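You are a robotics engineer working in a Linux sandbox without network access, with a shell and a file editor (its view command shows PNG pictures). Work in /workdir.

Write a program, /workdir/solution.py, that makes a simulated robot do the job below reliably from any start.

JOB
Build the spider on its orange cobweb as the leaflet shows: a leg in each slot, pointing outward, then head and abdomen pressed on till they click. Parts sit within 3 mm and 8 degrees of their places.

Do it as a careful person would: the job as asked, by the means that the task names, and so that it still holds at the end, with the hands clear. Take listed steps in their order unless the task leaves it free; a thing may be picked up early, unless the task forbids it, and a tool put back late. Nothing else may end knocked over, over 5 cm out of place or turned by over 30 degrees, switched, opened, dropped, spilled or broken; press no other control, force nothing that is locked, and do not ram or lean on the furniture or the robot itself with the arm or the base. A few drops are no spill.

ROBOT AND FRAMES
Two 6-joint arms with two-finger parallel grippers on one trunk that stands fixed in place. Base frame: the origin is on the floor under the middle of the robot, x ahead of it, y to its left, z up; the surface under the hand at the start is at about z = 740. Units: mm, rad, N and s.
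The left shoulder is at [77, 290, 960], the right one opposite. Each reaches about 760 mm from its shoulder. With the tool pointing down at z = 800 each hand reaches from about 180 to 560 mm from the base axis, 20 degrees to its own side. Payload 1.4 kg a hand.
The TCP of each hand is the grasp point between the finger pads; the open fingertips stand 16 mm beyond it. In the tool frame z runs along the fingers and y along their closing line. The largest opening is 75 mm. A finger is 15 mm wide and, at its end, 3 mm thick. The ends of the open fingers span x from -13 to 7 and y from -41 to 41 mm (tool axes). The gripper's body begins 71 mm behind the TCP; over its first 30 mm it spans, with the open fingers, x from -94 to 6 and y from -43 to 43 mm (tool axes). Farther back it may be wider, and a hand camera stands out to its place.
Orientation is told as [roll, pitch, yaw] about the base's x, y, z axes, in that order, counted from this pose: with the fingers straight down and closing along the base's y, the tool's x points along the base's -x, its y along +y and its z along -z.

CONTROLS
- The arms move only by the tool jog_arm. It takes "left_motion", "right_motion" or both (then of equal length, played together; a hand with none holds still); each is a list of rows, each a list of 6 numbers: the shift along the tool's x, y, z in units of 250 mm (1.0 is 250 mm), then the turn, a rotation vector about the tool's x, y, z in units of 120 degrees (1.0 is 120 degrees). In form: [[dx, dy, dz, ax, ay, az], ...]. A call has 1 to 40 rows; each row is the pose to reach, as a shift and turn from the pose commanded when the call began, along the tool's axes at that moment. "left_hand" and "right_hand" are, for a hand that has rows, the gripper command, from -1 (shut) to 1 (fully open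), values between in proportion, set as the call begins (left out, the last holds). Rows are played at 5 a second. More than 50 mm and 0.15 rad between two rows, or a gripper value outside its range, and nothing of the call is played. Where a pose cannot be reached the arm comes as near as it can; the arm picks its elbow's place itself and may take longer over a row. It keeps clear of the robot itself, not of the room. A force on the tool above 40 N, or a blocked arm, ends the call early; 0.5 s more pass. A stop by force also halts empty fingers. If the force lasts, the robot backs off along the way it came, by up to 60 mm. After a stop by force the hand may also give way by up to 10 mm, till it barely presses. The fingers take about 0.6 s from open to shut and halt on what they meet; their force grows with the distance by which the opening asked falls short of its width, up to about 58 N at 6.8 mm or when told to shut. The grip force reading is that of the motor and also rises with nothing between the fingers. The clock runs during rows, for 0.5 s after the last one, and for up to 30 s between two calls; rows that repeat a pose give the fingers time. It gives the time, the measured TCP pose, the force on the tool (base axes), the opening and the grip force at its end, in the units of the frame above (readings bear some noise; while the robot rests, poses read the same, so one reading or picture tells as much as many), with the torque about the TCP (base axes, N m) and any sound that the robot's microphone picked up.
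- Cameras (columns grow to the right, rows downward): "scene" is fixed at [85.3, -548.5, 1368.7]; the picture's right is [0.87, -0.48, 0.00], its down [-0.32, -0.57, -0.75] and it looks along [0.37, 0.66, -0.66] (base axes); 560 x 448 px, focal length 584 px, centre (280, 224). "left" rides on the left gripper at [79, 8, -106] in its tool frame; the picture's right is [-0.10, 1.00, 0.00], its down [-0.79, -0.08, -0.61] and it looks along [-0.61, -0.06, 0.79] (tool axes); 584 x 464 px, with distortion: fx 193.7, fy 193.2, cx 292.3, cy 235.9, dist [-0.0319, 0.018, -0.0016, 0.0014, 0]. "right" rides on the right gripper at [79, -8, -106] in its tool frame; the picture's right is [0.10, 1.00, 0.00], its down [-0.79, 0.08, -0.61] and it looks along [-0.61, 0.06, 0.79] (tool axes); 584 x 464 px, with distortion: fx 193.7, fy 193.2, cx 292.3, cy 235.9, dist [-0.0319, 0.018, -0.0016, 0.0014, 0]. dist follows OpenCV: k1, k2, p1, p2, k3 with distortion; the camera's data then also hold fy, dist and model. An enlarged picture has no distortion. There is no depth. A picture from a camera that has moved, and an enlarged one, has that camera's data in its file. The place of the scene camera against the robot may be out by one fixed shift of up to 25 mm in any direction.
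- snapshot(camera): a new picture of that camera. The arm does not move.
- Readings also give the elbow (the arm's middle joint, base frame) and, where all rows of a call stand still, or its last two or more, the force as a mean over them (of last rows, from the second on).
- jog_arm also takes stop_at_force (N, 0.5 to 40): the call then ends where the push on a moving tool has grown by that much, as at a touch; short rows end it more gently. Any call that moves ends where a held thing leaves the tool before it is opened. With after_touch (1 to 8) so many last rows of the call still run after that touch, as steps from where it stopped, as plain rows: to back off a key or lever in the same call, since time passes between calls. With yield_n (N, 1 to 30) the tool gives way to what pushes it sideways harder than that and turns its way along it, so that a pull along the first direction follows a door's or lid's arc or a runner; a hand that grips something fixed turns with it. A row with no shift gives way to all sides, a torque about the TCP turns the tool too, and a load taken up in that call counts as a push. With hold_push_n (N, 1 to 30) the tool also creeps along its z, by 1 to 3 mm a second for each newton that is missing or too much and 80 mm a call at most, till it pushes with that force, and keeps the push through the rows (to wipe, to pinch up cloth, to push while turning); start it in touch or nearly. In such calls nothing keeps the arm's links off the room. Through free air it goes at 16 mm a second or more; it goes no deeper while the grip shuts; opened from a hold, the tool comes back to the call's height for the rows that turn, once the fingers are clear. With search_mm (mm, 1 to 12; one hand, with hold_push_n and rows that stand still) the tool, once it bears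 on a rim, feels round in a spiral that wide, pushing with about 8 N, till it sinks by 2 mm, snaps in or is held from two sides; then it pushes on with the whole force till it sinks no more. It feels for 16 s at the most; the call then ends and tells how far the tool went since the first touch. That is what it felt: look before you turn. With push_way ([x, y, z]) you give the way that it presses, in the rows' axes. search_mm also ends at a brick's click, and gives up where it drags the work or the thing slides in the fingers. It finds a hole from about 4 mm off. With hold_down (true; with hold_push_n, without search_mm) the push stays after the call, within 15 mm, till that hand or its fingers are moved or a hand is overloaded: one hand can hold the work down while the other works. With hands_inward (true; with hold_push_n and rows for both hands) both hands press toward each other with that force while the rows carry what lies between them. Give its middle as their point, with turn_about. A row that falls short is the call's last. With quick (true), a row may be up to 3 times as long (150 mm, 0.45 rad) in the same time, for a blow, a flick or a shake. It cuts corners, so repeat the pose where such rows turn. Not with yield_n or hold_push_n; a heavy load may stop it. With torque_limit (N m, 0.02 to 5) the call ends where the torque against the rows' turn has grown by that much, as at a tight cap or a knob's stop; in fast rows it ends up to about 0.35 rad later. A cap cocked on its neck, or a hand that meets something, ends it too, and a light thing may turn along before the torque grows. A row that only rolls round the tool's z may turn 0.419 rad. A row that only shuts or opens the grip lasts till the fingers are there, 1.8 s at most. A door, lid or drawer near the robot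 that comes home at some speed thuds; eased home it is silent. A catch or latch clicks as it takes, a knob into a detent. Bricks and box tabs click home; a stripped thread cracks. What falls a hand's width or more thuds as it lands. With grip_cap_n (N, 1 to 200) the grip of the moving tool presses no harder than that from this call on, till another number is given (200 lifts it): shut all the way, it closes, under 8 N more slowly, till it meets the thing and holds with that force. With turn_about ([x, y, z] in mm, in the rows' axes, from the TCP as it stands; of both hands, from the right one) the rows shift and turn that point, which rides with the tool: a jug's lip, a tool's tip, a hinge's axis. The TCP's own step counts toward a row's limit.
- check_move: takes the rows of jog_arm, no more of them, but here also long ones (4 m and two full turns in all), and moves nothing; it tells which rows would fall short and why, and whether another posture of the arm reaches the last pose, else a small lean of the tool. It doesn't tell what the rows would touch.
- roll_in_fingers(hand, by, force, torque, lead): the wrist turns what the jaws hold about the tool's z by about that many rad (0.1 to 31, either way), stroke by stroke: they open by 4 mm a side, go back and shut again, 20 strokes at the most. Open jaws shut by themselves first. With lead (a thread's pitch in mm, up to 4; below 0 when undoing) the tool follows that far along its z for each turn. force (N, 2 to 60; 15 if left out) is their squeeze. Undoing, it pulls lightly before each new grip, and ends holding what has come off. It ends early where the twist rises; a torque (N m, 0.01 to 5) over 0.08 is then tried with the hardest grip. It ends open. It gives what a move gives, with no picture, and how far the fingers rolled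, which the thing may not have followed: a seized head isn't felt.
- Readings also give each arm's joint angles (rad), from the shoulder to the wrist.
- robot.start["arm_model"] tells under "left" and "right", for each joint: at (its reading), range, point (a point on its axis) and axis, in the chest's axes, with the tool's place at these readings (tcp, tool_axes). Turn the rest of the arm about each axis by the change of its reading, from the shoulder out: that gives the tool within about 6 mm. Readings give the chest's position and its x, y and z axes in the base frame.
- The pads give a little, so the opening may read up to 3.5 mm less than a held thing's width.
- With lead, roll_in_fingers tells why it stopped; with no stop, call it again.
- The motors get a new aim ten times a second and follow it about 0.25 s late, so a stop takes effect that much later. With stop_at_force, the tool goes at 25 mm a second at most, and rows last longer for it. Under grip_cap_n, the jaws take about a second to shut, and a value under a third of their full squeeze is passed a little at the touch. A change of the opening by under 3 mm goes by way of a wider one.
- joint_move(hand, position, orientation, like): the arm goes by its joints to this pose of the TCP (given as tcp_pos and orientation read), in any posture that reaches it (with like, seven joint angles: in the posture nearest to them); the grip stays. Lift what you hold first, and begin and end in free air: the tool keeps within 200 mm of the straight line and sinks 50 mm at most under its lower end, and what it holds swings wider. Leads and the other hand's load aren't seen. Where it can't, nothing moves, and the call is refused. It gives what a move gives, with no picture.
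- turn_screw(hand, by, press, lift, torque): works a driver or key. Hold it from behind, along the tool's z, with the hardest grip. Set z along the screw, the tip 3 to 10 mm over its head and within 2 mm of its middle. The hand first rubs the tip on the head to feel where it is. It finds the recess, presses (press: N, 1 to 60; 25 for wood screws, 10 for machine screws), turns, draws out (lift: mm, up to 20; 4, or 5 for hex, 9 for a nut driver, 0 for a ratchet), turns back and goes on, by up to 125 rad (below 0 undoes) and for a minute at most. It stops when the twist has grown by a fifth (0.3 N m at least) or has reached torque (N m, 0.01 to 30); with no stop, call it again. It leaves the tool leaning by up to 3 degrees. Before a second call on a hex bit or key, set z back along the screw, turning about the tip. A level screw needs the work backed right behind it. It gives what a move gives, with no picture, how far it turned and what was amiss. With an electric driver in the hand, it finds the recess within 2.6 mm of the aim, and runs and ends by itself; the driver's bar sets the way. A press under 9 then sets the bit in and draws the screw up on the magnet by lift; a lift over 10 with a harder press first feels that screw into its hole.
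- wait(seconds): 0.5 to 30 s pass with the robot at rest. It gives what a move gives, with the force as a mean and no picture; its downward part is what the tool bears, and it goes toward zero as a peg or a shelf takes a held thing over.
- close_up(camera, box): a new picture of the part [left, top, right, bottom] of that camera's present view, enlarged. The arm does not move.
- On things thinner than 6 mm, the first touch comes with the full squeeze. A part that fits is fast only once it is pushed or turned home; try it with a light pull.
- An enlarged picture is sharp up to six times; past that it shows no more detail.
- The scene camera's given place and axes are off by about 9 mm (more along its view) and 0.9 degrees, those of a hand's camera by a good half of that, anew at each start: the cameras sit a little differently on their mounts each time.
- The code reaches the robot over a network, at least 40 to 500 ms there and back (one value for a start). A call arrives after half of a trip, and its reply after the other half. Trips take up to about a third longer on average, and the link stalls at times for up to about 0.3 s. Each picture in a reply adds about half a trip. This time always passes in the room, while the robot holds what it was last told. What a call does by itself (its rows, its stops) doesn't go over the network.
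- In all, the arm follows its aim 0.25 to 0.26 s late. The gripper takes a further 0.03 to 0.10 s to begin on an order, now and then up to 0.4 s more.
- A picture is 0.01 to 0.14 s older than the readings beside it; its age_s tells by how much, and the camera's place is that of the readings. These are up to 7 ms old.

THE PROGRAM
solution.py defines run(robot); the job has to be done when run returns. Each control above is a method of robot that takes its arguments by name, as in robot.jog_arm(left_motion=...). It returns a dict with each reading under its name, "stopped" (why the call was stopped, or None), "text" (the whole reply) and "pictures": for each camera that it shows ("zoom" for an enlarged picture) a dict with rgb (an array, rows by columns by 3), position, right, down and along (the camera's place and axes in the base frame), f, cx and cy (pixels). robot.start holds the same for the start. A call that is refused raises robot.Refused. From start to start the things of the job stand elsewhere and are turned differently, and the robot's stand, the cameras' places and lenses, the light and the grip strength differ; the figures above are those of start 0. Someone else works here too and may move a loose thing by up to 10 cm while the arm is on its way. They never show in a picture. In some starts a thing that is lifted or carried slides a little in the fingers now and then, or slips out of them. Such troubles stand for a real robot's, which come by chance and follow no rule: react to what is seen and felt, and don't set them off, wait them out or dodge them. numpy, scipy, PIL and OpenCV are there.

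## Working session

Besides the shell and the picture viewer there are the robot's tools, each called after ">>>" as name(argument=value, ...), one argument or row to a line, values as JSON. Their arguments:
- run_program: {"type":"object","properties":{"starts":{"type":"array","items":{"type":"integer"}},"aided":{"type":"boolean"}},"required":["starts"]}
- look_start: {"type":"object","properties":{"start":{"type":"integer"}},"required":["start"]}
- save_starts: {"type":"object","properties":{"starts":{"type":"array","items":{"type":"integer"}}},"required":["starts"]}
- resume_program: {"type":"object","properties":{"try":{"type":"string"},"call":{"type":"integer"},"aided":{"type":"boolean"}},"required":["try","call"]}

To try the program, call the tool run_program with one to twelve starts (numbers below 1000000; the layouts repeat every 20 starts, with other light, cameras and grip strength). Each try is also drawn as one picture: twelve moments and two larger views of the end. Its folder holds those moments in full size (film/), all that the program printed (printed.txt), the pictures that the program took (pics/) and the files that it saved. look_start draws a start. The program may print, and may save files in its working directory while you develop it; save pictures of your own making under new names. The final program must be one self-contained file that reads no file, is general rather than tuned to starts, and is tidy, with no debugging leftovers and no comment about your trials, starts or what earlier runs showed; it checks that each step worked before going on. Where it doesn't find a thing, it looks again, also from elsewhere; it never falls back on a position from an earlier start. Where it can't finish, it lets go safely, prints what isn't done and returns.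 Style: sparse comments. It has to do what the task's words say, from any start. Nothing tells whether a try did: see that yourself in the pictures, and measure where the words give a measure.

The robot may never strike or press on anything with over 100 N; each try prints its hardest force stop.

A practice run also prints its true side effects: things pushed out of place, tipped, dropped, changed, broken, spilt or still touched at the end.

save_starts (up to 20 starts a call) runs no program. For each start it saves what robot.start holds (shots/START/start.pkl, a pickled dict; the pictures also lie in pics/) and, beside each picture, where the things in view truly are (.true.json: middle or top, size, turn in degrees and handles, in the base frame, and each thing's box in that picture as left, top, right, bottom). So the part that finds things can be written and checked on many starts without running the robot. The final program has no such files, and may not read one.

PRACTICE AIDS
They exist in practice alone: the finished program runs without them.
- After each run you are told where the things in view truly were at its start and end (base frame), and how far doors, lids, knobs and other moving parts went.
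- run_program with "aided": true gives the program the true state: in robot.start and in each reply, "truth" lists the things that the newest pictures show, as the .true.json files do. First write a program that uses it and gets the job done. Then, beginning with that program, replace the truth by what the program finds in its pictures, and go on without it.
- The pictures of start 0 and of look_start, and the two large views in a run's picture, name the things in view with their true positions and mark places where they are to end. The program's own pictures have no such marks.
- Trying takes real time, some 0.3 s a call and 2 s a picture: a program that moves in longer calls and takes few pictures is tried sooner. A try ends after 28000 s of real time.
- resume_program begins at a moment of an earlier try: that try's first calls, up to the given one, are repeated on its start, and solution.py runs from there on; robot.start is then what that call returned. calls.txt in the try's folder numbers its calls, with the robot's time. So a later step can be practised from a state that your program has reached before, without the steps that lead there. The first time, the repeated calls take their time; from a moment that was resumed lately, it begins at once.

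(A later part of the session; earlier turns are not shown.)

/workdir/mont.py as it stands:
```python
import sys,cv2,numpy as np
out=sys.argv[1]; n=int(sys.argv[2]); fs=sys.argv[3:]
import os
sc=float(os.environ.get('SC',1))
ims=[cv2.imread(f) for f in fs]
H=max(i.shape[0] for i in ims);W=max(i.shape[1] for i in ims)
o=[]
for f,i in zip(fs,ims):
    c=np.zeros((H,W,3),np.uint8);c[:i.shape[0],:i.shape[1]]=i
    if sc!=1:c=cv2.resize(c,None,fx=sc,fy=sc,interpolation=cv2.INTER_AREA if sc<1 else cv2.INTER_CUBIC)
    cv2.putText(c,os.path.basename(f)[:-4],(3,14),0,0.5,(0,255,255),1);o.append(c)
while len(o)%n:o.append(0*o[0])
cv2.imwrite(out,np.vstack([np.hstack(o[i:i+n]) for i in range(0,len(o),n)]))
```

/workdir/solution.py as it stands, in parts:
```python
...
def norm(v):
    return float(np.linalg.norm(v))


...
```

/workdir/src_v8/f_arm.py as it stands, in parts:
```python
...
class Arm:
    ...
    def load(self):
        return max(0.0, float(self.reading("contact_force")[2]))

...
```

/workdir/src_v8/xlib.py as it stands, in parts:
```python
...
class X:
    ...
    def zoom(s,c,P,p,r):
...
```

>>> run_program(
  starts=[101,102,103,104,105,106,107,108,109,110,111,112],
)

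```text
start 101: the program ran to its end; ended at 492 s after 264 calls; force stops 0; side effects: none; picture: runs/043_start101/film.png
truly, at the start (base frame, mm): cobweb stand middle [449.0, -23.0, 760.0], turned -85.0 degrees; spider leg middle [388.0, 154.0, 772.0], turned 90.0 degrees; spider leg middle [430.0, 154.0, 772.0], turned 90.0 degrees; spider leg middle [472.0, 154.0, 772.0], turned 90.0 degrees; spider leg middle [514.0, 154.0, 772.0], turned 90.0 degrees; spider leg middle [388.0, -190.0, 772.0], turned -90.0 degrees; spider leg middle [430.0, -190.0, 772.0], turned -90.0 degrees; spider leg middle [472.0, -190.0, 772.0], turned -90.0 degrees; spider leg middle [514.0, -190.0, 772.0], turned -90.0 degrees; spider head middle [603.0, 5.0, 753.0], turned 117.0 degrees; spider abdomen middle [282.0, -8.0, 761.0], turned 138.0 degrees; ribcage middle [321.0, -358.0, 765.0], turned -98.0 degrees; backbone middle [401.0, -338.0, 758.0], turned -70.0 degrees; leg bone middle [514.0, -331.0, 767.0], turned 180.0 degrees; grinning skull middle [402.0, -428.0, 773.0], turned -105.0 degrees; leg bone middle [514.0, -369.0, 767.0], turned 180.0 degrees
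truly, at the end (base frame, mm): cobweb stand middle [436.0, -12.0, 760.0], turned -86.0 degrees; spider leg middle [445.0, 42.0, 776.0], turned 80.0 degrees; spider leg middle [473.0, 29.0, 776.0], turned 48.0 degrees; spider leg middle [397.0, -50.0, 776.0], turned -135.0 degrees; spider leg middle [423.0, -65.0, 776.0], turned -104.0 degrees; spider leg middle [392.0, 20.0, 776.0], turned 144.0 degrees; spider leg middle [416.0, 39.0, 776.0], turned 111.0 degrees; spider leg middle [453.0, -64.0, 776.0], turned -72.0 degrees; spider leg middle [478.0, -47.0, 776.0], turned -41.0 degrees; spider head middle [436.0, -12.0, 785.0], turned -86.0 degrees; spider abdomen middle [503.0, -7.0, 777.0], turned -85.0 degrees; ribcage middle [321.0, -358.0, 765.0], turned -98.0 degrees; pelvis middle [316.0, -458.0, 753.0], turned -80.0 degrees; grinning skull middle [402.0, -428.0, 773.0], turned -105.0 degrees; backbone middle [401.0, -338.0, 758.0], turned -70.0 degrees; leg bone middle [514.0, -369.0, 767.0], turned 180.0 degrees
The spider is built.

start 102: the program ran to its end; ended at 541 s after 274 calls; force stops 0; side effects: none; picture: runs/043_start102/film.png
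truly, at the start (base frame, mm): cobweb stand middle [380.0, -22.0, 760.0], turned -92.0 degrees; spider leg middle [338.0, 154.0, 772.0], turned 90.0 degrees; spider leg middle [380.0, 154.0, 772.0], turned 90.0 degrees; spider leg middle [422.0, 154.0, 772.0], turned 90.0 degrees; spider leg middle [464.0, 154.0, 772.0], turned 90.0 degrees; spider leg middle [338.0, -190.0, 772.0], turned -90.0 degrees; spider leg middle [380.0, -190.0, 772.0], turned -90.0 degrees; spider leg middle [422.0, -190.0, 772.0], turned -90.0 degrees; spider leg middle [464.0, -190.0, 772.0], turned -90.0 degrees; spider head middle [217.0, -222.0, 753.0], turned 11.0 degrees; spider abdomen middle [552.0, -10.0, 761.0], turned 122.0 degrees; backbone middle [351.0, -338.0, 758.0], turned -70.0 degrees; leg bone middle [464.0, -331.0, 767.0], turned 180.0 degrees; ribcage middle [271.0, -358.0, 765.0], turned -98.0 degrees; leg bone middle [464.0, -369.0, 767.0], turned 180.0 degrees; grinning skull middle [352.0, -428.0, 773.0], turned -105.0 degrees
truly, at the end (base frame, mm): cobweb stand middle [379.0, -22.0, 760.0], turned -92.0 degrees; spider leg middle [394.0, 31.0, 776.0], turned 75.0 degrees; spider leg middle [420.0, 14.0, 776.0], turned 42.0 degrees; spider leg middle [361.0, -74.0, 776.0], turned -109.0 degrees; spider leg middle [336.0, -56.0, 776.0], turned -141.0 degrees; spider leg middle [338.0, 15.0, 776.0], turned 138.0 degrees; spider leg middle [364.0, 30.0, 776.0], turned 106.0 degrees; spider leg middle [391.0, -76.0, 776.0], turned -77.0 degrees; spider leg middle [417.0, -62.0, 776.0], turned -46.0 degrees; spider head middle [379.0, -22.0, 785.0], turned -92.0 degrees; spider abdomen middle [446.0, -25.0, 777.0], turned -92.0 degrees; ribcage middle [271.0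, -358.0, 765.0], turned -98.0 degrees; grinning skull middle [352.0, -428.0, 773.0], turned -105.0 degrees; pelvis middle [266.0, -458.0, 753.0], turned -80.0 degrees; backbone middle [351.0, -338.0, 758.0], turned -70.0 degrees; leg bone middle [464.0, -369.0, 767.0], turned 180.0 degrees
The spider is built.

start 103: the program ran to its end; ended at 495 s after 257 calls; force stops 0; side effects: none; picture: runs/043_start103/film.png
truly, at the start (base frame, mm): cobweb stand middle [519.0, -20.0, 760.0], turned 89.0 degrees; spider leg middle [388.0, 154.0, 772.0], turned 90.0 degrees; spider leg middle [430.0, 154.0, 772.0], turned 90.0 degrees; spider leg middle [472.0, 154.0, 772.0], turned 90.0 degrees; spider leg middle [514.0, 154.0, 772.0], turned 90.0 degrees; spider leg middle [388.0, -190.0, 772.0], turned -90.0 degrees; spider leg middle [430.0, -190.0, 772.0], turned -90.0 degrees; spider leg middle [472.0, -190.0, 772.0], turned -90.0 degrees; spider leg middle [514.0, -190.0, 772.0], turned -90.0 degrees; spider head middle [306.0, 127.0, 753.0], turned -130.0 degrees; spider abdomen middle [312.0, -52.0, 761.0], turned -46.0 degrees; pelvis middle [316.0, -458.0, 753.0], turned -80.0 degrees; ribcage middle [321.0, -358.0, 765.0], turned -98.0 degrees; grinning skull middle [402.0, -428.0, 773.0], turned -105.0 degrees; backbone middle [401.0, -338.0, 758.0], turned -70.0 degrees; graveyard plinth middle [451.0, -593.0, 771.0], turned -90.0 degrees
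truly, at the end (base frame, mm): cobweb stand middle [479.0, -9.0, 760.0], turned 74.0 degrees; spider leg middle [529.0, 14.0, 776.0], turned 25.0 degrees; spider leg middle [510.0, 37.0, 776.0], turned 57.0 degrees; spider leg middle [431.0, -35.0, 776.0], turned -152.0 degrees; spider leg middle [452.0, -57.0, 776.0], turned -120.0 degrees; spider leg middle [481.0, -64.0, 776.0], turned -88.0 degrees; spider leg middle [510.0, -55.0, 776.0], turned -57.0 degrees; spider leg middle [452.0, 38.0, 776.0], turned 120.0 degrees; spider leg middle [481.0, 46.0, 776.0], turned 88.0 degrees; spider head middle [479.0, -9.0, 785.0], turned 74.0 degrees; spider abdomen middle [415.0, 9.0, 777.0], turned 74.0 degrees; ribcage middle [321.0, -358.0, 765.0], turned -98.0 degrees; pelvis middle [316.0, -458.0, 753.0], turned -80.0 degrees; grinning skull middle [402.0, -428.0, 773.0], turned -105.0 degrees; backbone middle [401.0, -338.0, 758.0], turned -70.0 degrees; leg bone middle [514.0, -369.0, 767.0], turned 180.0 degrees
The spider is built.

start 104: the program ran to its end; ended at 509 s after 285 calls; force stops 0; side effects: none; picture: runs/043_start104/film.png
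truly, at the start (base frame, mm): cobweb stand middle [519.0, -22.0, 760.0], turned -86.0 degrees; spider leg middle [438.0, 154.0, 772.0], turned 90.0 degrees; spider leg middle [480.0, 154.0, 772.0], turned 90.0 degrees; spider leg middle [522.0, 154.0, 772.0], turned 90.0 degrees; spider leg middle [564.0, 154.0, 772.0], turned 90.0 degrees; spider leg middle [438.0, -190.0, 772.0], turned -90.0 degrees; spider leg middle [480.0, -190.0, 772.0], turned -90.0 degrees; spider leg middle [522.0, -190.0, 772.0], turned -90.0 degrees; spider leg middle [564.0, -190.0, 772.0], turned -90.0 degrees; spider head middle [373.0, 24.0, 753.0], turned -95.0 degrees; spider abdomen middle [352.0, -88.0, 761.0], turned -47.0 degrees; pelvis middle [366.0, -458.0, 753.0], turned -80.0 degrees; ribcage middle [371.0, -358.0, 765.0], turned -98.0 degrees; grinning skull middle [452.0, -428.0, 773.0], turned -105.0 degrees; graveyard plinth middle [501.0, -593.0, 771.0], turned -90.0 degrees; arm bone middle [565.0, -445.0, 768.0], turned 180.0 degrees
truly, at the end (base frame, mm): cobweb stand middle [447.0, -4.0, 760.0], turned -86.0 degrees; spider leg middle [484.0, 36.0, 776.0], turned 48.0 degrees; spider leg middle [408.0, -43.0, 776.0], turned -136.0 degrees; spider leg middle [435.0, -58.0, 776.0], turned -104.0 degrees; spider leg middle [457.0, 50.0, 776.0], turned 80.0 degrees; spider leg middle [403.0, 28.0, 776.0], turned 144.0 degrees; spider leg middle [427.0, 46.0, 776.0], turned 112.0 degrees; spider leg middle [464.0, -56.0, 776.0], turned -72.0 degrees; spider leg middle [490.0, -40.0, 776.0], turned -40.0 degrees; spider head middle [447.0, -4.0, 785.0], turned -86.0 degrees; spider abdomen middle [514.0, 0.0, 777.0], turned -86.0 degrees; ribcage middle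 [371.0, -358.0, 765.0], turned -98.0 degrees; pelvis middle [366.0, -458.0, 753.0], turned -80.0 degrees; grinning skull middle [452.0, -428.0, 773.0], turned -105.0 degrees; backbone middle [451.0, -338.0, 758.0], turned -70.0 degrees; leg bone middle [564.0, -369.0, 767.0], turned 180.0 degrees
The spider is built.

start 105: the program ran to its end; ended at 537 s after 274 calls; force stops 0; side effects: none; picture: runs/043_start105/film.png
truly, at the start (base frame, mm): cobweb stand middle [423.0, 80.0, 760.0], turned 87.0 degrees; spider leg middle [388.0, 254.0, 772.0], turned 90.0 degrees; spider leg middle [430.0, 254.0, 772.0], turned 90.0 degrees; spider leg middle [472.0, 254.0, 772.0], turned 90.0 degrees; spider leg middle [514.0, 254.0, 772.0], turned 90.0 degrees; spider leg middle [388.0, -90.0, 772.0], turned -90.0 degrees; spider leg middle [430.0, -90.0, 772.0], turned -90.0 degrees; spider leg middle [472.0, -90.0, 772.0], turned -90.0 degrees; spider leg middle [514.0, -90.0, 772.0], turned -90.0 degrees; spider head middle [293.0, 250.0, 753.0], turned -29.0 degrees; spider abdomen middle [301.0, -103.0, 761.0], turned -32.0 degrees; pelvis middle [316.0, -358.0, 753.0], turned -80.0 degrees; grinning skull middle [402.0, -328.0, 773.0], turned -105.0 degrees; ribcage middle [321.0, -258.0, 765.0], turned -98.0 degrees; graveyard plinth middle [451.0, -493.0, 771.0], turned -90.0 degrees; backbone middle [401.0, -238.0, 758.0], turned -70.0 degrees
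truly, at the end (base frame, mm): cobweb stand middle [341.0, 63.0, 760.0], turned 72.0 degrees; spider leg middle [345.0, 118.0, 776.0], turned 85.0 degrees; spider leg middle [391.0, 83.0, 776.0], turned 22.0 degrees; spider leg middle [291.0, 40.0, 776.0], turned -154.0 degrees; spider leg middle [340.0, 8.0, 776.0], turned -90.0 degrees; spider leg middle [373.0, 107.0, 776.0], turned 53.0 degrees; spider leg middle [311.0, 17.0, 776.0], turned -123.0 degrees; spider leg middle [369.0, 17.0, 776.0], turned -59.0 degrees; spider leg middle [315.0, 112.0, 776.0], turned 118.0 degrees; spider head middle [341.0, 63.0, 785.0], turned 72.0 degrees; spider abdomen middle [277.0, 85.0, 777.0], turned 71.0 degrees; pelvis middle [316.0, -358.0, 753.0], turned -80.0 degrees; ribcage middle [321.0, -258.0, 765.0], turned -98.0 degrees; grinning skull middle [402.0, -328.0, 773.0], turned -105.0 degrees; backbone middle [401.0, -238.0, 758.0], turned -70.0 degrees; graveyard plinth middle [451.0, -493.0, 771.0], turned -90.0 degrees
The spider is built.

start 106: the program ran to its end; ended at 487 s after 260 calls; force stops 0; side effects: none; picture: runs/043_start106/film.png
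truly, at the start (base frame, mm): cobweb stand middle [502.0, -20.0, 760.0], turned -87.0 degrees; spider leg middle [438.0, 154.0, 772.0], turned 90.0 degrees; spider leg middle [480.0, 154.0, 772.0], turned 90.0 degrees; spider leg middle [522.0, 154.0, 772.0], turned 90.0 degrees; spider leg middle [564.0, 154.0, 772.0], turned 90.0 degrees; spider leg middle [438.0, -190.0, 772.0], turned -90.0 degrees; spider leg middle [480.0, -190.0, 772.0], turned -90.0 degrees; spider leg middle [522.0, -190.0, 772.0], turned -90.0 degrees; spider leg middle [564.0, -190.0, 772.0], turned -90.0 degrees; spider head middle [336.0, -21.0, 753.0], turned -61.0 degrees; spider abdomen middle [357.0, 156.0, 761.0], turned -131.0 degrees; ribcage middle [371.0, -358.0, 765.0], turned -98.0 degrees; backbone middle [451.0, -338.0, 758.0], turned -70.0 degrees; leg bone middle [564.0, -331.0, 767.0], turned 180.0 degrees; grinning skull middle [452.0, -428.0, 773.0], turned -105.0 degrees; leg bone middle [564.0, -369.0, 767.0], turned 180.0 degrees
truly, at the end (base frame, mm): cobweb stand middle [426.0, -4.0, 760.0], turned -86.0 degrees; spider leg middle [463.0, 36.0, 776.0], turned 47.0 degrees; spider leg middle [387.0, -42.0, 776.0], turned -137.0 degrees; spider leg middle [413.0, -57.0, 776.0], turned -104.0 degrees; spider leg middle [436.0, 50.0, 776.0], turned 80.0 degrees; spider leg middle [382.0, 29.0, 776.0], turned 144.0 degrees; spider leg middle [406.0, 47.0, 776.0], turned 111.0 degrees; spider leg middle [443.0, -56.0, 776.0], turned -72.0 degrees; spider leg middle [468.0, -40.0, 776.0], turned -41.0 degrees; spider head middle [426.0, -4.0, 785.0], turned -87.0 degrees; spider abdomen middle [493.0, 0.0, 777.0], turned -86.0 degrees; ribcage middle [371.0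, -358.0, 765.0], turned -98.0 degrees; pelvis middle [366.0, -458.0, 753.0], turned -80.0 degrees; grinning skull middle [452.0, -428.0, 773.0], turned -105.0 degrees; backbone middle [451.0, -338.0, 758.0], turned -70.0 degrees; leg bone middle [564.0, -369.0, 767.0], turned 180.0 degrees
Setback: the head is not where it was
The spider is built.

start 107: the program ran to its end; ended at 488 s after 265 calls; force stops 0; side effects: none; picture: runs/043_start107/film.png
truly, at the start (base frame, mm): cobweb stand middle [525.0, -34.0, 760.0], turned 91.0 degrees; spider leg middle [438.0, 154.0, 772.0], turned 90.0 degrees; spider leg middle [480.0, 154.0, 772.0], turned 90.0 degrees; spider leg middle [522.0, 154.0, 772.0], turned 90.0 degrees; spider leg middle [564.0, 154.0, 772.0], turned 90.0 degrees; spider leg middle [438.0, -190.0, 772.0], turned -90.0 degrees; spider leg middle [480.0, -190.0, 772.0], turned -90.0 degrees; spider leg middle [522.0, -190.0, 772.0], turned -90.0 degrees; spider leg middle [564.0, -190.0, 772.0], turned -90.0 degrees; spider head middle [315.0, 35.0, 753.0], turned 124.0 degrees; spider abdomen middle [329.0, -79.0, 761.0], turned -38.0 degrees; pelvis middle [366.0, -458.0, 753.0], turned -80.0 degrees; grinning skull middle [452.0, -428.0, 773.0], turned -105.0 degrees; ribcage middle [371.0, -358.0, 765.0], turned -98.0 degrees; graveyard plinth middle [501.0, -593.0, 771.0], turned -90.0 degrees; backbone middle [451.0, -338.0, 758.0], turned -70.0 degrees
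truly, at the end (base frame, mm): cobweb stand middle [457.0, -6.0, 760.0], turned 76.0 degrees; spider leg middle [486.0, 41.0, 776.0], turned 59.0 degrees; spider leg middle [432.0, -54.0, 776.0], turned -117.0 degrees; spider leg middle [507.0, 19.0, 776.0], turned 26.0 degrees; spider leg middle [410.0, -34.0, 776.0], turned -150.0 degrees; spider leg middle [490.0, -50.0, 776.0], turned -54.0 degrees; spider leg middle [428.0, 40.0, 776.0], turned 123.0 degrees; spider leg middle [457.0, 49.0, 776.0], turned 91.0 degrees; spider leg middle [462.0, -60.0, 776.0], turned -86.0 degrees; spider head middle [457.0, -6.0, 785.0], turned 77.0 degrees; spider abdomen middle [392.0, 10.0, 777.0], turned 77.0 degrees; ribcage middle [371.0, -358.0, 765.0], turned -98.0 degrees; pelvis middle [366.0, -458.0, 753.0], turned -80.0 degrees; grinning skull middle [452.0, -428.0, 773.0], turned -105.0 degrees; backbone middle [451.0, -338.0, 758.0], turned -70.0 degrees; leg bone middle [564.0, -369.0, 767.0], turned 180.0 degrees
The spider is built.

start 108: the program ran to its end; ended at 603 s after 264 calls; force stops 0; side effects: none; picture: runs/043_start108/film.png
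truly, at the start (base frame, mm): cobweb stand middle [550.0, 30.0, 760.0], turned 1.0 degrees; spider leg middle [438.0, 204.0, 772.0], turned 90.0 degrees; spider leg middle [480.0, 204.0, 772.0], turned 90.0 degrees; spider leg middle [522.0, 204.0, 772.0], turned 90.0 degrees; spider leg middle [564.0, 204.0, 772.0], turned 90.0 degrees; spider leg middle [438.0, -140.0, 772.0], turned -90.0 degrees; spider leg middle [480.0, -140.0, 772.0], turned -90.0 degrees; spider leg middle [522.0, -140.0, 772.0], turned -90.0 degrees; spider leg middle [564.0, -140.0, 772.0], turned -90.0 degrees; spider head middle [329.0, -214.0, 753.0], turned 174.0 degrees; spider abdomen middle [378.0, 30.0, 761.0], turned 116.0 degrees; pelvis middle [366.0, -408.0, 753.0], turned -80.0 degrees; ribcage middle [371.0, -308.0, 765.0], turned -98.0 degrees; grinning skull middle [452.0, -378.0, 773.0], turned -105.0 degrees; backbone middle [451.0, -288.0, 758.0], turned -70.0 degrees; graveyard plinth middle [501.0, -543.0, 771.0], turned -90.0 degrees
truly, at the end (base frame, mm): cobweb stand middle [431.0, 23.0, 760.0], turned -89.0 degrees; spider leg middle [415.0, -30.0, 776.0], turned -107.0 degrees; spider leg middle [390.0, -14.0, 776.0], turned -138.0 degrees; spider leg middle [470.0, 61.0, 776.0], turned 45.0 degrees; spider leg middle [443.0, 76.0, 776.0], turned 77.0 degrees; spider leg middle [388.0, 57.0, 776.0], turned 142.0 degrees; spider leg middle [413.0, 74.0, 776.0], turned 109.0 degrees; spider leg middle [471.0, -14.0, 776.0], turned -43.0 degrees; spider leg middle [446.0, -30.0, 776.0], turned -74.0 degrees; spider head middle [431.0, 23.0, 785.0], turned -88.0 degrees; spider abdomen middle [498.0, 24.0, 777.0], turned -89.0 degrees; pelvis middle [366.0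, -408.0, 753.0], turned -80.0 degrees; ribcage middle [371.0, -308.0, 765.0], turned -98.0 degrees; grinning skull middle [452.0, -378.0, 773.0], turned -105.0 degrees; backbone middle [451.0, -288.0, 758.0], turned -70.0 degrees; graveyard plinth middle [501.0, -543.0, 771.0], turned -90.0 degrees
The spider is built.

start 109: the program ran to its end; ended at 586 s after 276 calls; force stops 0; side effects: none; picture: runs/043_start109/film.png
truly, at the start (base frame, mm): cobweb stand middle [490.0, -26.0, 760.0], turned -86.0 degrees; spider leg middle [438.0, 154.0, 772.0], turned 90.0 degrees; spider leg middle [480.0, 154.0, 772.0], turned 90.0 degrees; spider leg middle [522.0, 154.0, 772.0], turned 90.0 degrees; spider leg middle [564.0, 154.0, 772.0], turned 90.0 degrees; spider leg middle [438.0, -190.0, 772.0], turned -90.0 degrees; spider leg middle [480.0, -190.0, 772.0], turned -90.0 degrees; spider leg middle [522.0, -190.0, 772.0], turned -90.0 degrees; spider leg middle [564.0, -190.0, 772.0], turned -90.0 degrees; spider head middle [332.0, 80.0, 753.0], turned -114.0 degrees; spider abdomen middle [320.0, -13.0, 761.0], turned -134.0 degrees; pelvis middle [366.0, -458.0, 753.0], turned -80.0 degrees; ribcage middle [371.0, -358.0, 765.0], turned -98.0 degrees; grinning skull middle [452.0, -428.0, 773.0], turned -105.0 degrees; backbone middle [451.0, -338.0, 758.0], turned -70.0 degrees; graveyard plinth middle [501.0, -593.0, 771.0], turned -90.0 degrees
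truly, at the end (base frame, mm): cobweb stand middle [389.0, -41.0, 760.0], turned -101.0 degrees; spider leg middle [341.0, -67.0, 776.0], turned -151.0 degrees; spider leg middle [436.0, -11.0, 776.0], turned 32.0 degrees; spider leg middle [363.0, -88.0, 776.0], turned -119.0 degrees; spider leg middle [413.0, 9.0, 776.0], turned 64.0 degrees; spider leg middle [355.0, 2.0, 776.0], turned 129.0 degrees; spider leg middle [383.0, 13.0, 776.0], turned 97.0 degrees; spider leg middle [420.0, -85.0, 776.0], turned -55.0 degrees; spider leg middle [392.0, -95.0, 776.0], turned -87.0 degrees; spider head middle [389.0, -41.0, 785.0], turned -101.0 degrees; spider abdomen middle [455.0, -54.0, 777.0], turned -102.0 degrees; ribcage middle [371.0, -358.0, 765.0], turned -98.0 degrees; pelvis middle [366.0, -458.0, 753.0], turned -80.0 degrees; grinning skull middle [452.0, -428.0, 773.0], turned -105.0 degrees; backbone middle [451.0, -338.0, 758.0], turned -70.0 degrees; leg bone middle [564.0, -369.0, 767.0], turned 180.0 degrees
Setback: the head is not where it was
The spider is built.

start 110: the program ran to its end; ended at 555 s after 291 calls; force stops 0; side effects: none; picture: runs/043_start110/film.png
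truly, at the start (base frame, mm): cobweb stand middle [527.0, -19.0, 760.0], turned 13.0 degrees; spider leg middle [438.0, 154.0, 772.0], turned 90.0 degrees; spider leg middle [480.0, 154.0, 772.0], turned 90.0 degrees; spider leg middle [522.0, 154.0, 772.0], turned 90.0 degrees; spider leg middle [564.0, 154.0, 772.0], turned 90.0 degrees; spider leg middle [438.0, -190.0, 772.0], turned -90.0 degrees; spider leg middle [480.0, -190.0, 772.0], turned -90.0 degrees; spider leg middle [522.0, -190.0, 772.0], turned -90.0 degrees; spider leg middle [564.0, -190.0, 772.0], turned -90.0 degrees; spider head middle [350.0, -29.0, 753.0], turned -42.0 degrees; spider abdomen middle [348.0, -205.0, 761.0], turned 21.0 degrees; pelvis middle [366.0, -458.0, 753.0], turned -80.0 degrees; ribcage middle [371.0, -358.0, 765.0], turned -98.0 degrees; grinning skull middle [452.0, -428.0, 773.0], turned -105.0 degrees; graveyard plinth middle [501.0, -593.0, 771.0], turned -90.0 degrees; arm bone middle [565.0, -445.0, 768.0], turned 180.0 degrees
truly, at the end (base frame, mm): cobweb stand middle [454.0, -19.0, 760.0], turned 72.0 degrees; spider leg middle [486.0, 26.0, 776.0], turned 55.0 degrees; spider leg middle [405.0, -43.0, 776.0], turned -153.0 degrees; spider leg middle [454.0, -73.0, 776.0], turned -91.0 degrees; spider leg middle [425.0, -65.0, 776.0], turned -122.0 degrees; spider leg middle [483.0, -65.0, 776.0], turned -58.0 degrees; spider leg middle [504.0, 2.0, 776.0], turned 23.0 degrees; spider leg middle [457.0, 36.0, 776.0], turned 87.0 degrees; spider leg middle [428.0, 29.0, 776.0], turned 119.0 degrees; spider head middle [454.0, -19.0, 785.0], turned 72.0 degrees; spider abdomen middle [390.0, 2.0, 777.0], turned 72.0 degrees; ribcage middle [371.0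, -358.0, 765.0], turned -98.0 degrees; pelvis middle [366.0, -458.0, 753.0], turned -80.0 degrees; grinning skull middle [452.0, -428.0, 773.0], turned -105.0 degrees; backbone middle [451.0, -338.0, 758.0], turned -70.0 degrees; leg bone middle [564.0, -369.0, 767.0], turned 180.0 degrees
Setback: the web is not where it was
Setback: the web is not where it was
Setback: the web is not where it was
The spider is built.

start 111: the program ran to its end; ended at 634 s after 291 calls; force stops 0; side effects: none; picture: runs/043_start111/film.png
truly, at the start (base frame, mm): cobweb stand middle [490.0, 49.0, 760.0], turned -92.0 degrees; spider leg middle [438.0, 204.0, 772.0], turned 90.0 degrees; spider leg middle [480.0, 204.0, 772.0], turned 90.0 degrees; spider leg middle [522.0, 204.0, 772.0], turned 90.0 degrees; spider leg middle [564.0, 204.0, 772.0], turned 90.0 degrees; spider leg middle [438.0, -140.0, 772.0], turned -90.0 degrees; spider leg middle [480.0, -140.0, 772.0], turned -90.0 degrees; spider leg middle [522.0, -140.0, 772.0], turned -90.0 degrees; spider leg middle [564.0, -140.0, 772.0], turned -90.0 degrees; spider head middle [332.0, 225.0, 753.0], turned 127.0 degrees; spider abdomen middle [313.0, -113.0, 761.0], turned -118.0 degrees; pelvis middle [366.0, -408.0, 753.0], turned -80.0 degrees; ribcage middle [371.0, -308.0, 765.0], turned -98.0 degrees; grinning skull middle [452.0, -378.0, 773.0], turned -105.0 degrees; graveyard plinth middle [501.0, -543.0, 771.0], turned -90.0 degrees; arm bone middle [565.0, -395.0, 768.0], turned 180.0 degrees
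truly, at the end (base frame, mm): cobweb stand middle [466.0, 16.0, 760.0], turned -78.0 degrees; spider leg middle [460.0, -38.0, 776.0], turned -96.0 degrees; spider leg middle [432.0, -27.0, 776.0], turned -128.0 degrees; spider leg middle [496.0, 62.0, 776.0], turned 57.0 degrees; spider leg middle [468.0, 72.0, 776.0], turned 87.0 degrees; spider leg middle [512.0, -13.0, 776.0], turned -32.0 degrees; spider leg middle [417.0, 42.0, 776.0], turned 152.0 degrees; spider leg middle [438.0, 64.0, 776.0], turned 119.0 degrees; spider leg middle [490.0, -33.0, 776.0], turned -64.0 degrees; spider head middle [466.0, 16.0, 785.0], turned -79.0 degrees; spider abdomen middle [531.0, 30.0, 777.0], turned -78.0 degrees; pelvis middle [366.0, -408.0, 753.0], turned -80.0 degrees; ribcage middle [371.0, -308.0, 765.0], turned -98.0 degrees; grinning skull middle [452.0, -378.0, 773.0], turned -105.0 degrees; backbone middle [451.0, -288.0, 758.0], turned -70.0 degrees; graveyard plinth middle [501.0, -543.0, 771.0], turned -90.0 degrees
The spider is built.

start 112: the program ran to its end; ended at 528 s after 236 calls; force stops 0; side effects: none; picture: runs/043_start112/film.png
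truly, at the start (base frame, mm): cobweb stand middle [370.0, 23.0, 760.0], turned -91.0 degrees; spider leg middle [288.0, 204.0, 772.0], turned 90.0 degrees; spider leg middle [330.0, 204.0, 772.0], turned 90.0 degrees; spider leg middle [372.0, 204.0, 772.0], turned 90.0 degrees; spider leg middle [414.0, 204.0, 772.0], turned 90.0 degrees; spider leg middle [288.0, -140.0, 772.0], turned -90.0 degrees; spider leg middle [330.0, -140.0, 772.0], turned -90.0 degrees; spider leg middle [372.0, -140.0, 772.0], turned -90.0 degrees; spider leg middle [414.0, -140.0, 772.0], turned -90.0 degrees; spider head middle [481.0, 189.0, 753.0], turned -124.0 degrees; spider abdomen middle [498.0, -206.0, 761.0], turned -17.0 degrees; leg bone middle [414.0, -281.0, 767.0], turned 180.0 degrees; backbone middle [301.0, -288.0, 758.0], turned -70.0 degrees; ribcage middle [221.0, -308.0, 765.0], turned -98.0 degrees; leg bone middle [414.0, -319.0, 767.0], turned 180.0 degrees; grinning skull middle [302.0, -378.0, 773.0], turned -105.0 degrees
truly, at the end (base frame, mm): cobweb stand middle [372.0, 25.0, 760.0], turned -91.0 degrees; spider leg middle [411.0, -14.0, 776.0], turned -45.0 degrees; spider leg middle [384.0, -29.0, 776.0], turned -77.0 degrees; spider leg middle [354.0, -27.0, 776.0], turned -109.0 degrees; spider leg middle [329.0, -9.0, 776.0], turned -141.0 degrees; spider leg middle [386.0, 77.0, 776.0], turned 75.0 degrees; spider leg middle [412.0, 62.0, 776.0], turned 42.0 degrees; spider leg middle [331.0, 61.0, 776.0], turned 139.0 degrees; spider leg middle [356.0, 77.0, 776.0], turned 107.0 degrees; spider head middle [372.0, 25.0, 785.0], turned -91.0 degrees; spider abdomen middle [439.0, 23.0, 777.0], turned -91.0 degrees; grinning skull middle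 [302.0, -378.0, 773.0], turned -105.0 degrees; ribcage middle [221.0, -308.0, 765.0], turned -98.0 degrees; pelvis middle [216.0, -408.0, 753.0], turned -80.0 degrees; backbone middle [301.0, -288.0, 758.0], turned -70.0 degrees; leg bone middle [414.0, -319.0, 767.0], turned 180.0 degrees
The spider is built.
```

```bash
cd /workdir && cmp solution.py runs/043_start110/solution.py && echo same; ls runs/043_start110; cat > meas.py <<'E'
import numpy as np,sys
# stand x y yaw | legs x y yaw ... | head | abdomen, copied from the run report (z: legs 776, head 785, abdomen 777 throughout)
D={101:"436 -12 -86|445 42 80,473 29 48,397 -50 -135,423 -65 -104,392 20 144,416 39 111,453 -64 -72,478 -47 -41|436 -12 -86|503 -7 -85",
102:"379 -22 -92|394 31 75,420 14 42,361 -74 -109,336 -56 -141,338 15 138,364 30 106,391 -76 -77,417 -62 -46|379 -22 -92|446 -25 -92",
103:"479 -9 74|529 14 25,510 37 57,431 -35 -152,452 -57 -120,481 -64 -88,510 -55 -57,452 38 120,481 46 88|479 -9 74|415 9 74",
104:"447 -4 -86|484 36 48,408 -43 -136,435 -58 -104,457 50 80,403 28 144,427 46 112,464 -56 -72,490 -40 -40|447 -4 -86|514 0 -86",
105:"341 63 72|345 118 85,391 83 22,291 40 -154,340 8 -90,373 107 53,311 17 -123,369 17 -59,315 112 118|341 63 72|277 85 71",
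106:"426 -4 -86|463 36 47,387 -42 -137,413 -57 -104,436 50 80,382 29 144,406 47 111,443 -56 -72,468 -40 -41|426 -4 -87|493 0 -86",
107:"457 -6 76|486 41 59,432 -54 -117,507 19 26,410 -34 -150,490 -50 -54,428 40 123,457 49 91,462 -60 -86|457 -6 77|392 10 77",
108:"431 23 -89|415 -30 -107,390 -14 -138,470 61 45,443 76 77,388 57 142,413 74 109,471 -14 -43,446 -30 -74|431 23 -88|498 24 -89",
109:"389 -41 -101|341 -67 -151,436 -11 32,363 -88 -119,413 9 64,355 2 129,383 13 97,420 -85 -55,392 -95 -87|389 -41 -101|455 -54 -102",
110:"454 -19 72|486 26 55,405 -43 -153,454 -73 -91,425 -65 -122,483 -65 -58,504 2 23,457 36 87,428 29 119|454 -19 72|390 2 72",
111:"466 16 -78|460 -38 -96,432 -27 -128,496 62 57,468 72 87,512 -13 -32,417 42 152,438 64 119,490 -33 -64|466 16 -79|531 30 -78",
112:"372 25 -91|411 -14 -45,384 -29 -77,354 -27 -109,329 -9 -141,386 77 75,412 62 42,331 61 139,356 77 107|372 25 -91|439 23 -91"}
S=np.array([230,198,166,134,-50,-18,14,46.]);w=lambda a:(a+180)%360-180
u=lambda a:np.array([np.cos(np.radians(a)),np.sin(np.radians(a))])
def check(s,t):
    st,L,h,a=[np.array([[float(v) for v in q.split()] for q in p.split(',')]) for p in t.split('|')];st,h,a=st[0],h[0],a[0]
    ks=[int(np.argmin(abs(w(l[2]-st[2]-S)))) for l in L]
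    mm=[np.linalg.norm(l[:2]-st[:2]-55*u(st[2]+S[k])) for l,k in zip(L,ks)]+[np.linalg.norm(h[:2]-st[:2]),np.linalg.norm(a[:2]-st[:2]-67*u(st[2]+90))]
    dg=[abs(w(l[2]-st[2]-S[k])) for l,k in zip(L,ks)]+[abs(w(h[2]-st[2])),abs(w(a[2]-st[2]))]
    print(s,'slots',len(set(ks)),'worst %.1f mm %.0f deg'%(max(mm),max(dg)))
if __name__=='__main__':
    for s,t in D.items(): check(s,t)
E
python3 meas.py; cat runs/043_start110/calls.txt | cut -c1-90 | head -5
python3 - <<'E'
import cv2,glob,numpy as np
ims=[]
for s in range(101,113):
    im=cv2.imread(f'/workdir/runs/043_start{s}/film.png');f=sorted(glob.glob(f'/workdir/runs/043_start{s}/pics/*zoom.png'))[-1]
    c=cv2.resize(cv2.imread(f),(320,254),interpolation=cv2.INTER_AREA);cv2.putText(c,str(s),(3,16),0,0.6,(0,255,255),2);ims.append(c)
cv2.imwrite('/workdir/m1.png',np.vstack([np.hstack(ims[i:i+4]) for i in (0,4,8)]))
E
```

```text
same
calls.txt
film
film.png
pics
printed.txt
solution.py
101 slots 8 worst 0.6 mm 1 deg
102 slots 8 worst 0.9 mm 1 deg
103 slots 8 worst 0.8 mm 1 deg
104 slots 8 worst 1.5 mm 0 deg
105 slots 8 worst 1.3 mm 1 deg
106 slots 8 worst 0.9 mm 1 deg
107 slots 8 worst 1.5 mm 1 deg
108 slots 8 worst 1.0 mm 1 deg
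109 slots 8 worst 1.3 mm 1 deg
110 slots 8 worst 1.1 mm 1 deg
111 slots 8 worst 1.0 mm 1 deg
112 slots 8 worst 1.2 mm 1 deg
1 2.2 s jog_arm
2 7.4 s jog_arm
3 7.5 s close_up
4 8.0 s snapshot
5 8.2 s close_up
```

View /workdir/m1.png

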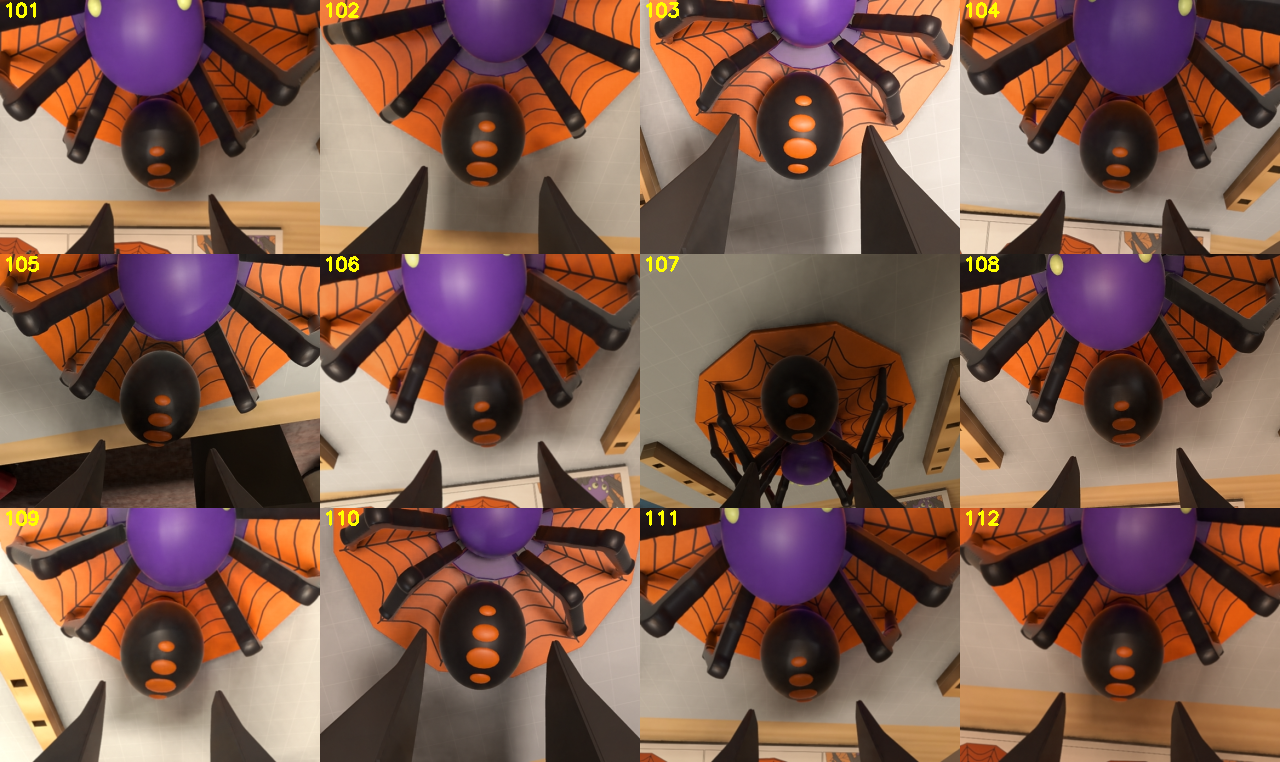

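```bash
cd /workdir && grep -n snapshot runs/043_start110/calls.txt | tr '\n' ';'; echo; ls runs/043_start110/pics/*.png | xargs -n1 basename | tr '\n' ' '; echo; python3 - <<'E'
import glob,json,numpy as np,os
d='/workdir/runs/043_start110'
calls=[l.split() for l in open(d+'/calls.txt') if l.strip()]
ks=[(int(c[0]),c[1],c[-1]) for c in calls if c[-1] in('snapshot','close_up')]
fs=sorted(f for f in glob.glob(d+'/pics/*.png') if not os.path.basename(f).startswith('000'))
for (k,t,c),f in list(zip(ks,fs))[:40]:
    j=json.load(open(f[:-4]+'.json'));print(k,t,os.path.basename(f),np.round(j['position']),round(j['f']))
E
```

```text
4:4 8.0 s snapshot;11:11 21.5 s snapshot;23:23 54.9 s snapshot;223:223 440.4 s snapshot;228:228 446.9 s snapshot;233:233 453.4 s snapshot;237:237 456.9 s snapshot;241:241 463.9 s snapshot;
000_left.png 000_right.png 000_scene.png 004_zoom.png 005_left.png 006_zoom.png 007_zoom.png 008_zoom.png 012_zoom.png 013_right.png 015_zoom.png 018_zoom.png 021_zoom.png 025_zoom.png 028_zoom.png 030_left.png 031_zoom.png 032_zoom.png 037_zoom.png 042_zoom.png 053_zoom.png 057_zoom.png 060_zoom.png 068_zoom.png 073_zoom.png 076_zoom.png 080_zoom.png 082_zoom.png 084_zoom.png 091_zoom.png 097_zoom.png 100_zoom.png 104_zoom.png 106_zoom.png 108_zoom.png 118_zoom.png 122_zoom.png 125_zoom.png 129_zoom.png 131_zoom.png 133_zoom.png 141_zoom.png 144_zoom.png 148_zoom.png 152_zoom.png 155_zoom.png 157_zoom.png 164_zoom.png 169_zoom.png 172_zoom.png 176_zoom.png 178_zoom.png 180_zoom.png 187_zoom.png 191_zoom.png 195_zoom.png 198_zoom.png 200_zoom.png 202_zoom.png 212_zoom.png 217_zoom.png 220_zoom.png 223_zoom.png 225_zoom.png 227_zoom.png 234_zoom.png 237_zoom.png 240_zoom.png 244_zoom.png 246_zoom.png 248_zoom.png 254_zoom.png 257_zoom.png 260_left.png 261_zoom.png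 263_zoom.png 265_left.png 266_zoom.png 268_zoom.png 270_left.png 271_zoom.png 273_zoom.png 274_left.png 278_zoom.png 279_right.png 283_zoom.png 287_zoom.png 289_zoom.png 290_zoom.png 293_zoom.png 295_zoom.png 300_zoom.png 308_zoom.png 313_zoom.png 317_zoom.png 319_zoom.png 320_zoom.png 322_zoom.png 324_zoom.png 331_zoom.png 
3 7.5 004_zoom.png [ 178.  156. 1122.] 609
4 8.0 005_left.png [ 178.  156. 1122.] 194
5 8.2 006_zoom.png [ 178.  156. 1122.] 1067
6 9.0 007_zoom.png [ 178.  156. 1122.] 944
7 10.1 008_zoom.png [ 178.  157. 1122.] 987
10 20.9 012_zoom.png [ 176. -157. 1122.] 609
11 21.5 013_right.png [ 176. -157. 1122.] 194
12 21.8 015_zoom.png [ 176. -157. 1122.] 1041
14 26.7 018_zoom.png [491. -85. 961.] 435
16 33.8 021_zoom.png [ 468. -108.  949.] 431
19 44.3 025_zoom.png [480.  42. 972.] 426
21 51.1 028_zoom.png [468.  67. 945.] 399
23 54.9 030_left.png [ 185.  145. 1119.] 194
24 55.0 031_zoom.png [ 185.  145. 1119.] 1123
25 57.1 032_zoom.png [ 185.  145. 1119.] 1125
28 72.9 037_zoom.png [286.  16. 912.] 791
32 80.6 042_zoom.png [280.  15. 907.] 692
40 96.0 053_zoom.png [293. 180. 912.] 791
43 102.1 057_zoom.png [502.  84. 918.] 367
46 106.4 060_zoom.png [505.  80. 853.] 328
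52 117.5 068_zoom.png [331.  10. 899.] 356
56 130.9 073_zoom.png [425. -89. 948.] 516
59 135.0 076_zoom.png [426. -86. 896.] 593
62 140.0 080_zoom.png [408.  20. 990.] 446
64 142.3 082_zoom.png [413.  16. 941.] 570
66 144.2 084_zoom.png [414.  16. 919.] 743
72 152.7 091_zoom.png [414.  16. 948.] 618
76 167.7 097_zoom.png [498.  18. 936.] 477
79 171.8 100_zoom.png [502.  20. 883.] 574
82 181.9 104_zoom.png [441.  39. 970.] 391
84 184.2 106_zoom.png [446.  32. 926.] 538
86 186.0 108_zoom.png [448.  31. 905.] 702
95 197.7 118_zoom.png [446.  35. 932.] 588
98 206.7 122_zoom.png [542.  40. 949.] 495
101 210.6 125_zoom.png [545.  40. 896.] 573
104 221.0 129_zoom.png [463.   7. 991.] 428
106 223.2 131_zoom.png [468.  -0. 946.] 548
108 225.2 133_zoom.png [469.  -1. 922.] 708
115 234.7 141_zoom.png [469.  -0. 952.] 605
118 244.5 144_zoom.png [459.  40. 950.] 504
```

```bash
cd /workdir/runs/043_start110/pics && SC=0.7 python3 /workdir/mont.py /workdir/m1.png 3 257_zoom.png 260_left.png 261_zoom.png 263_zoom.png 266_zoom.png 268_zoom.png 271_zoom.png 273_zoom.png 278_zoom.png; python3 - <<'E'
import json,numpy as np
for n in '257_zoom 260_left 261_zoom 263_zoom 265_left 266_zoom 268_zoom 270_left 271_zoom 273_zoom 274_left 278_zoom'.split():
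    j=json.load(open(n+'.json'));print(n,np.round(j['position']),np.round(j['along'],2),round(j['f']))
E
```

```text
257_zoom [ 413.  164. 1018.] [ 0.72 -0.25 -0.65] 356
260_left [ 181.  144. 1120.] [ 0.84 -0.31 -0.45] 194
261_zoom [ 181.  144. 1120.] [ 0.84 -0.31 -0.45] 847
263_zoom [ 414.  168. 1016.] [ 0.72 -0.24 -0.65] 346
265_left [ 182.  144. 1119.] [ 0.83 -0.31 -0.46] 194
266_zoom [ 182.  144. 1119.] [ 0.83 -0.31 -0.46] 855
268_zoom [ 409.  170. 1012.] [ 0.71 -0.23 -0.67] 351
270_left [ 180.  148. 1117.] [ 0.83 -0.3  -0.48] 194
271_zoom [ 180.  148. 1117.] [ 0.82 -0.3  -0.48] 881
273_zoom [ 398.  168. 1018.] [ 0.75 -0.25 -0.61] 364
274_left [ 398.  168. 1018.] [ 0.75 -0.25 -0.61] 194
278_zoom [ 416. -208. 1021.] [ 0.66  0.2  -0.72] 350
```

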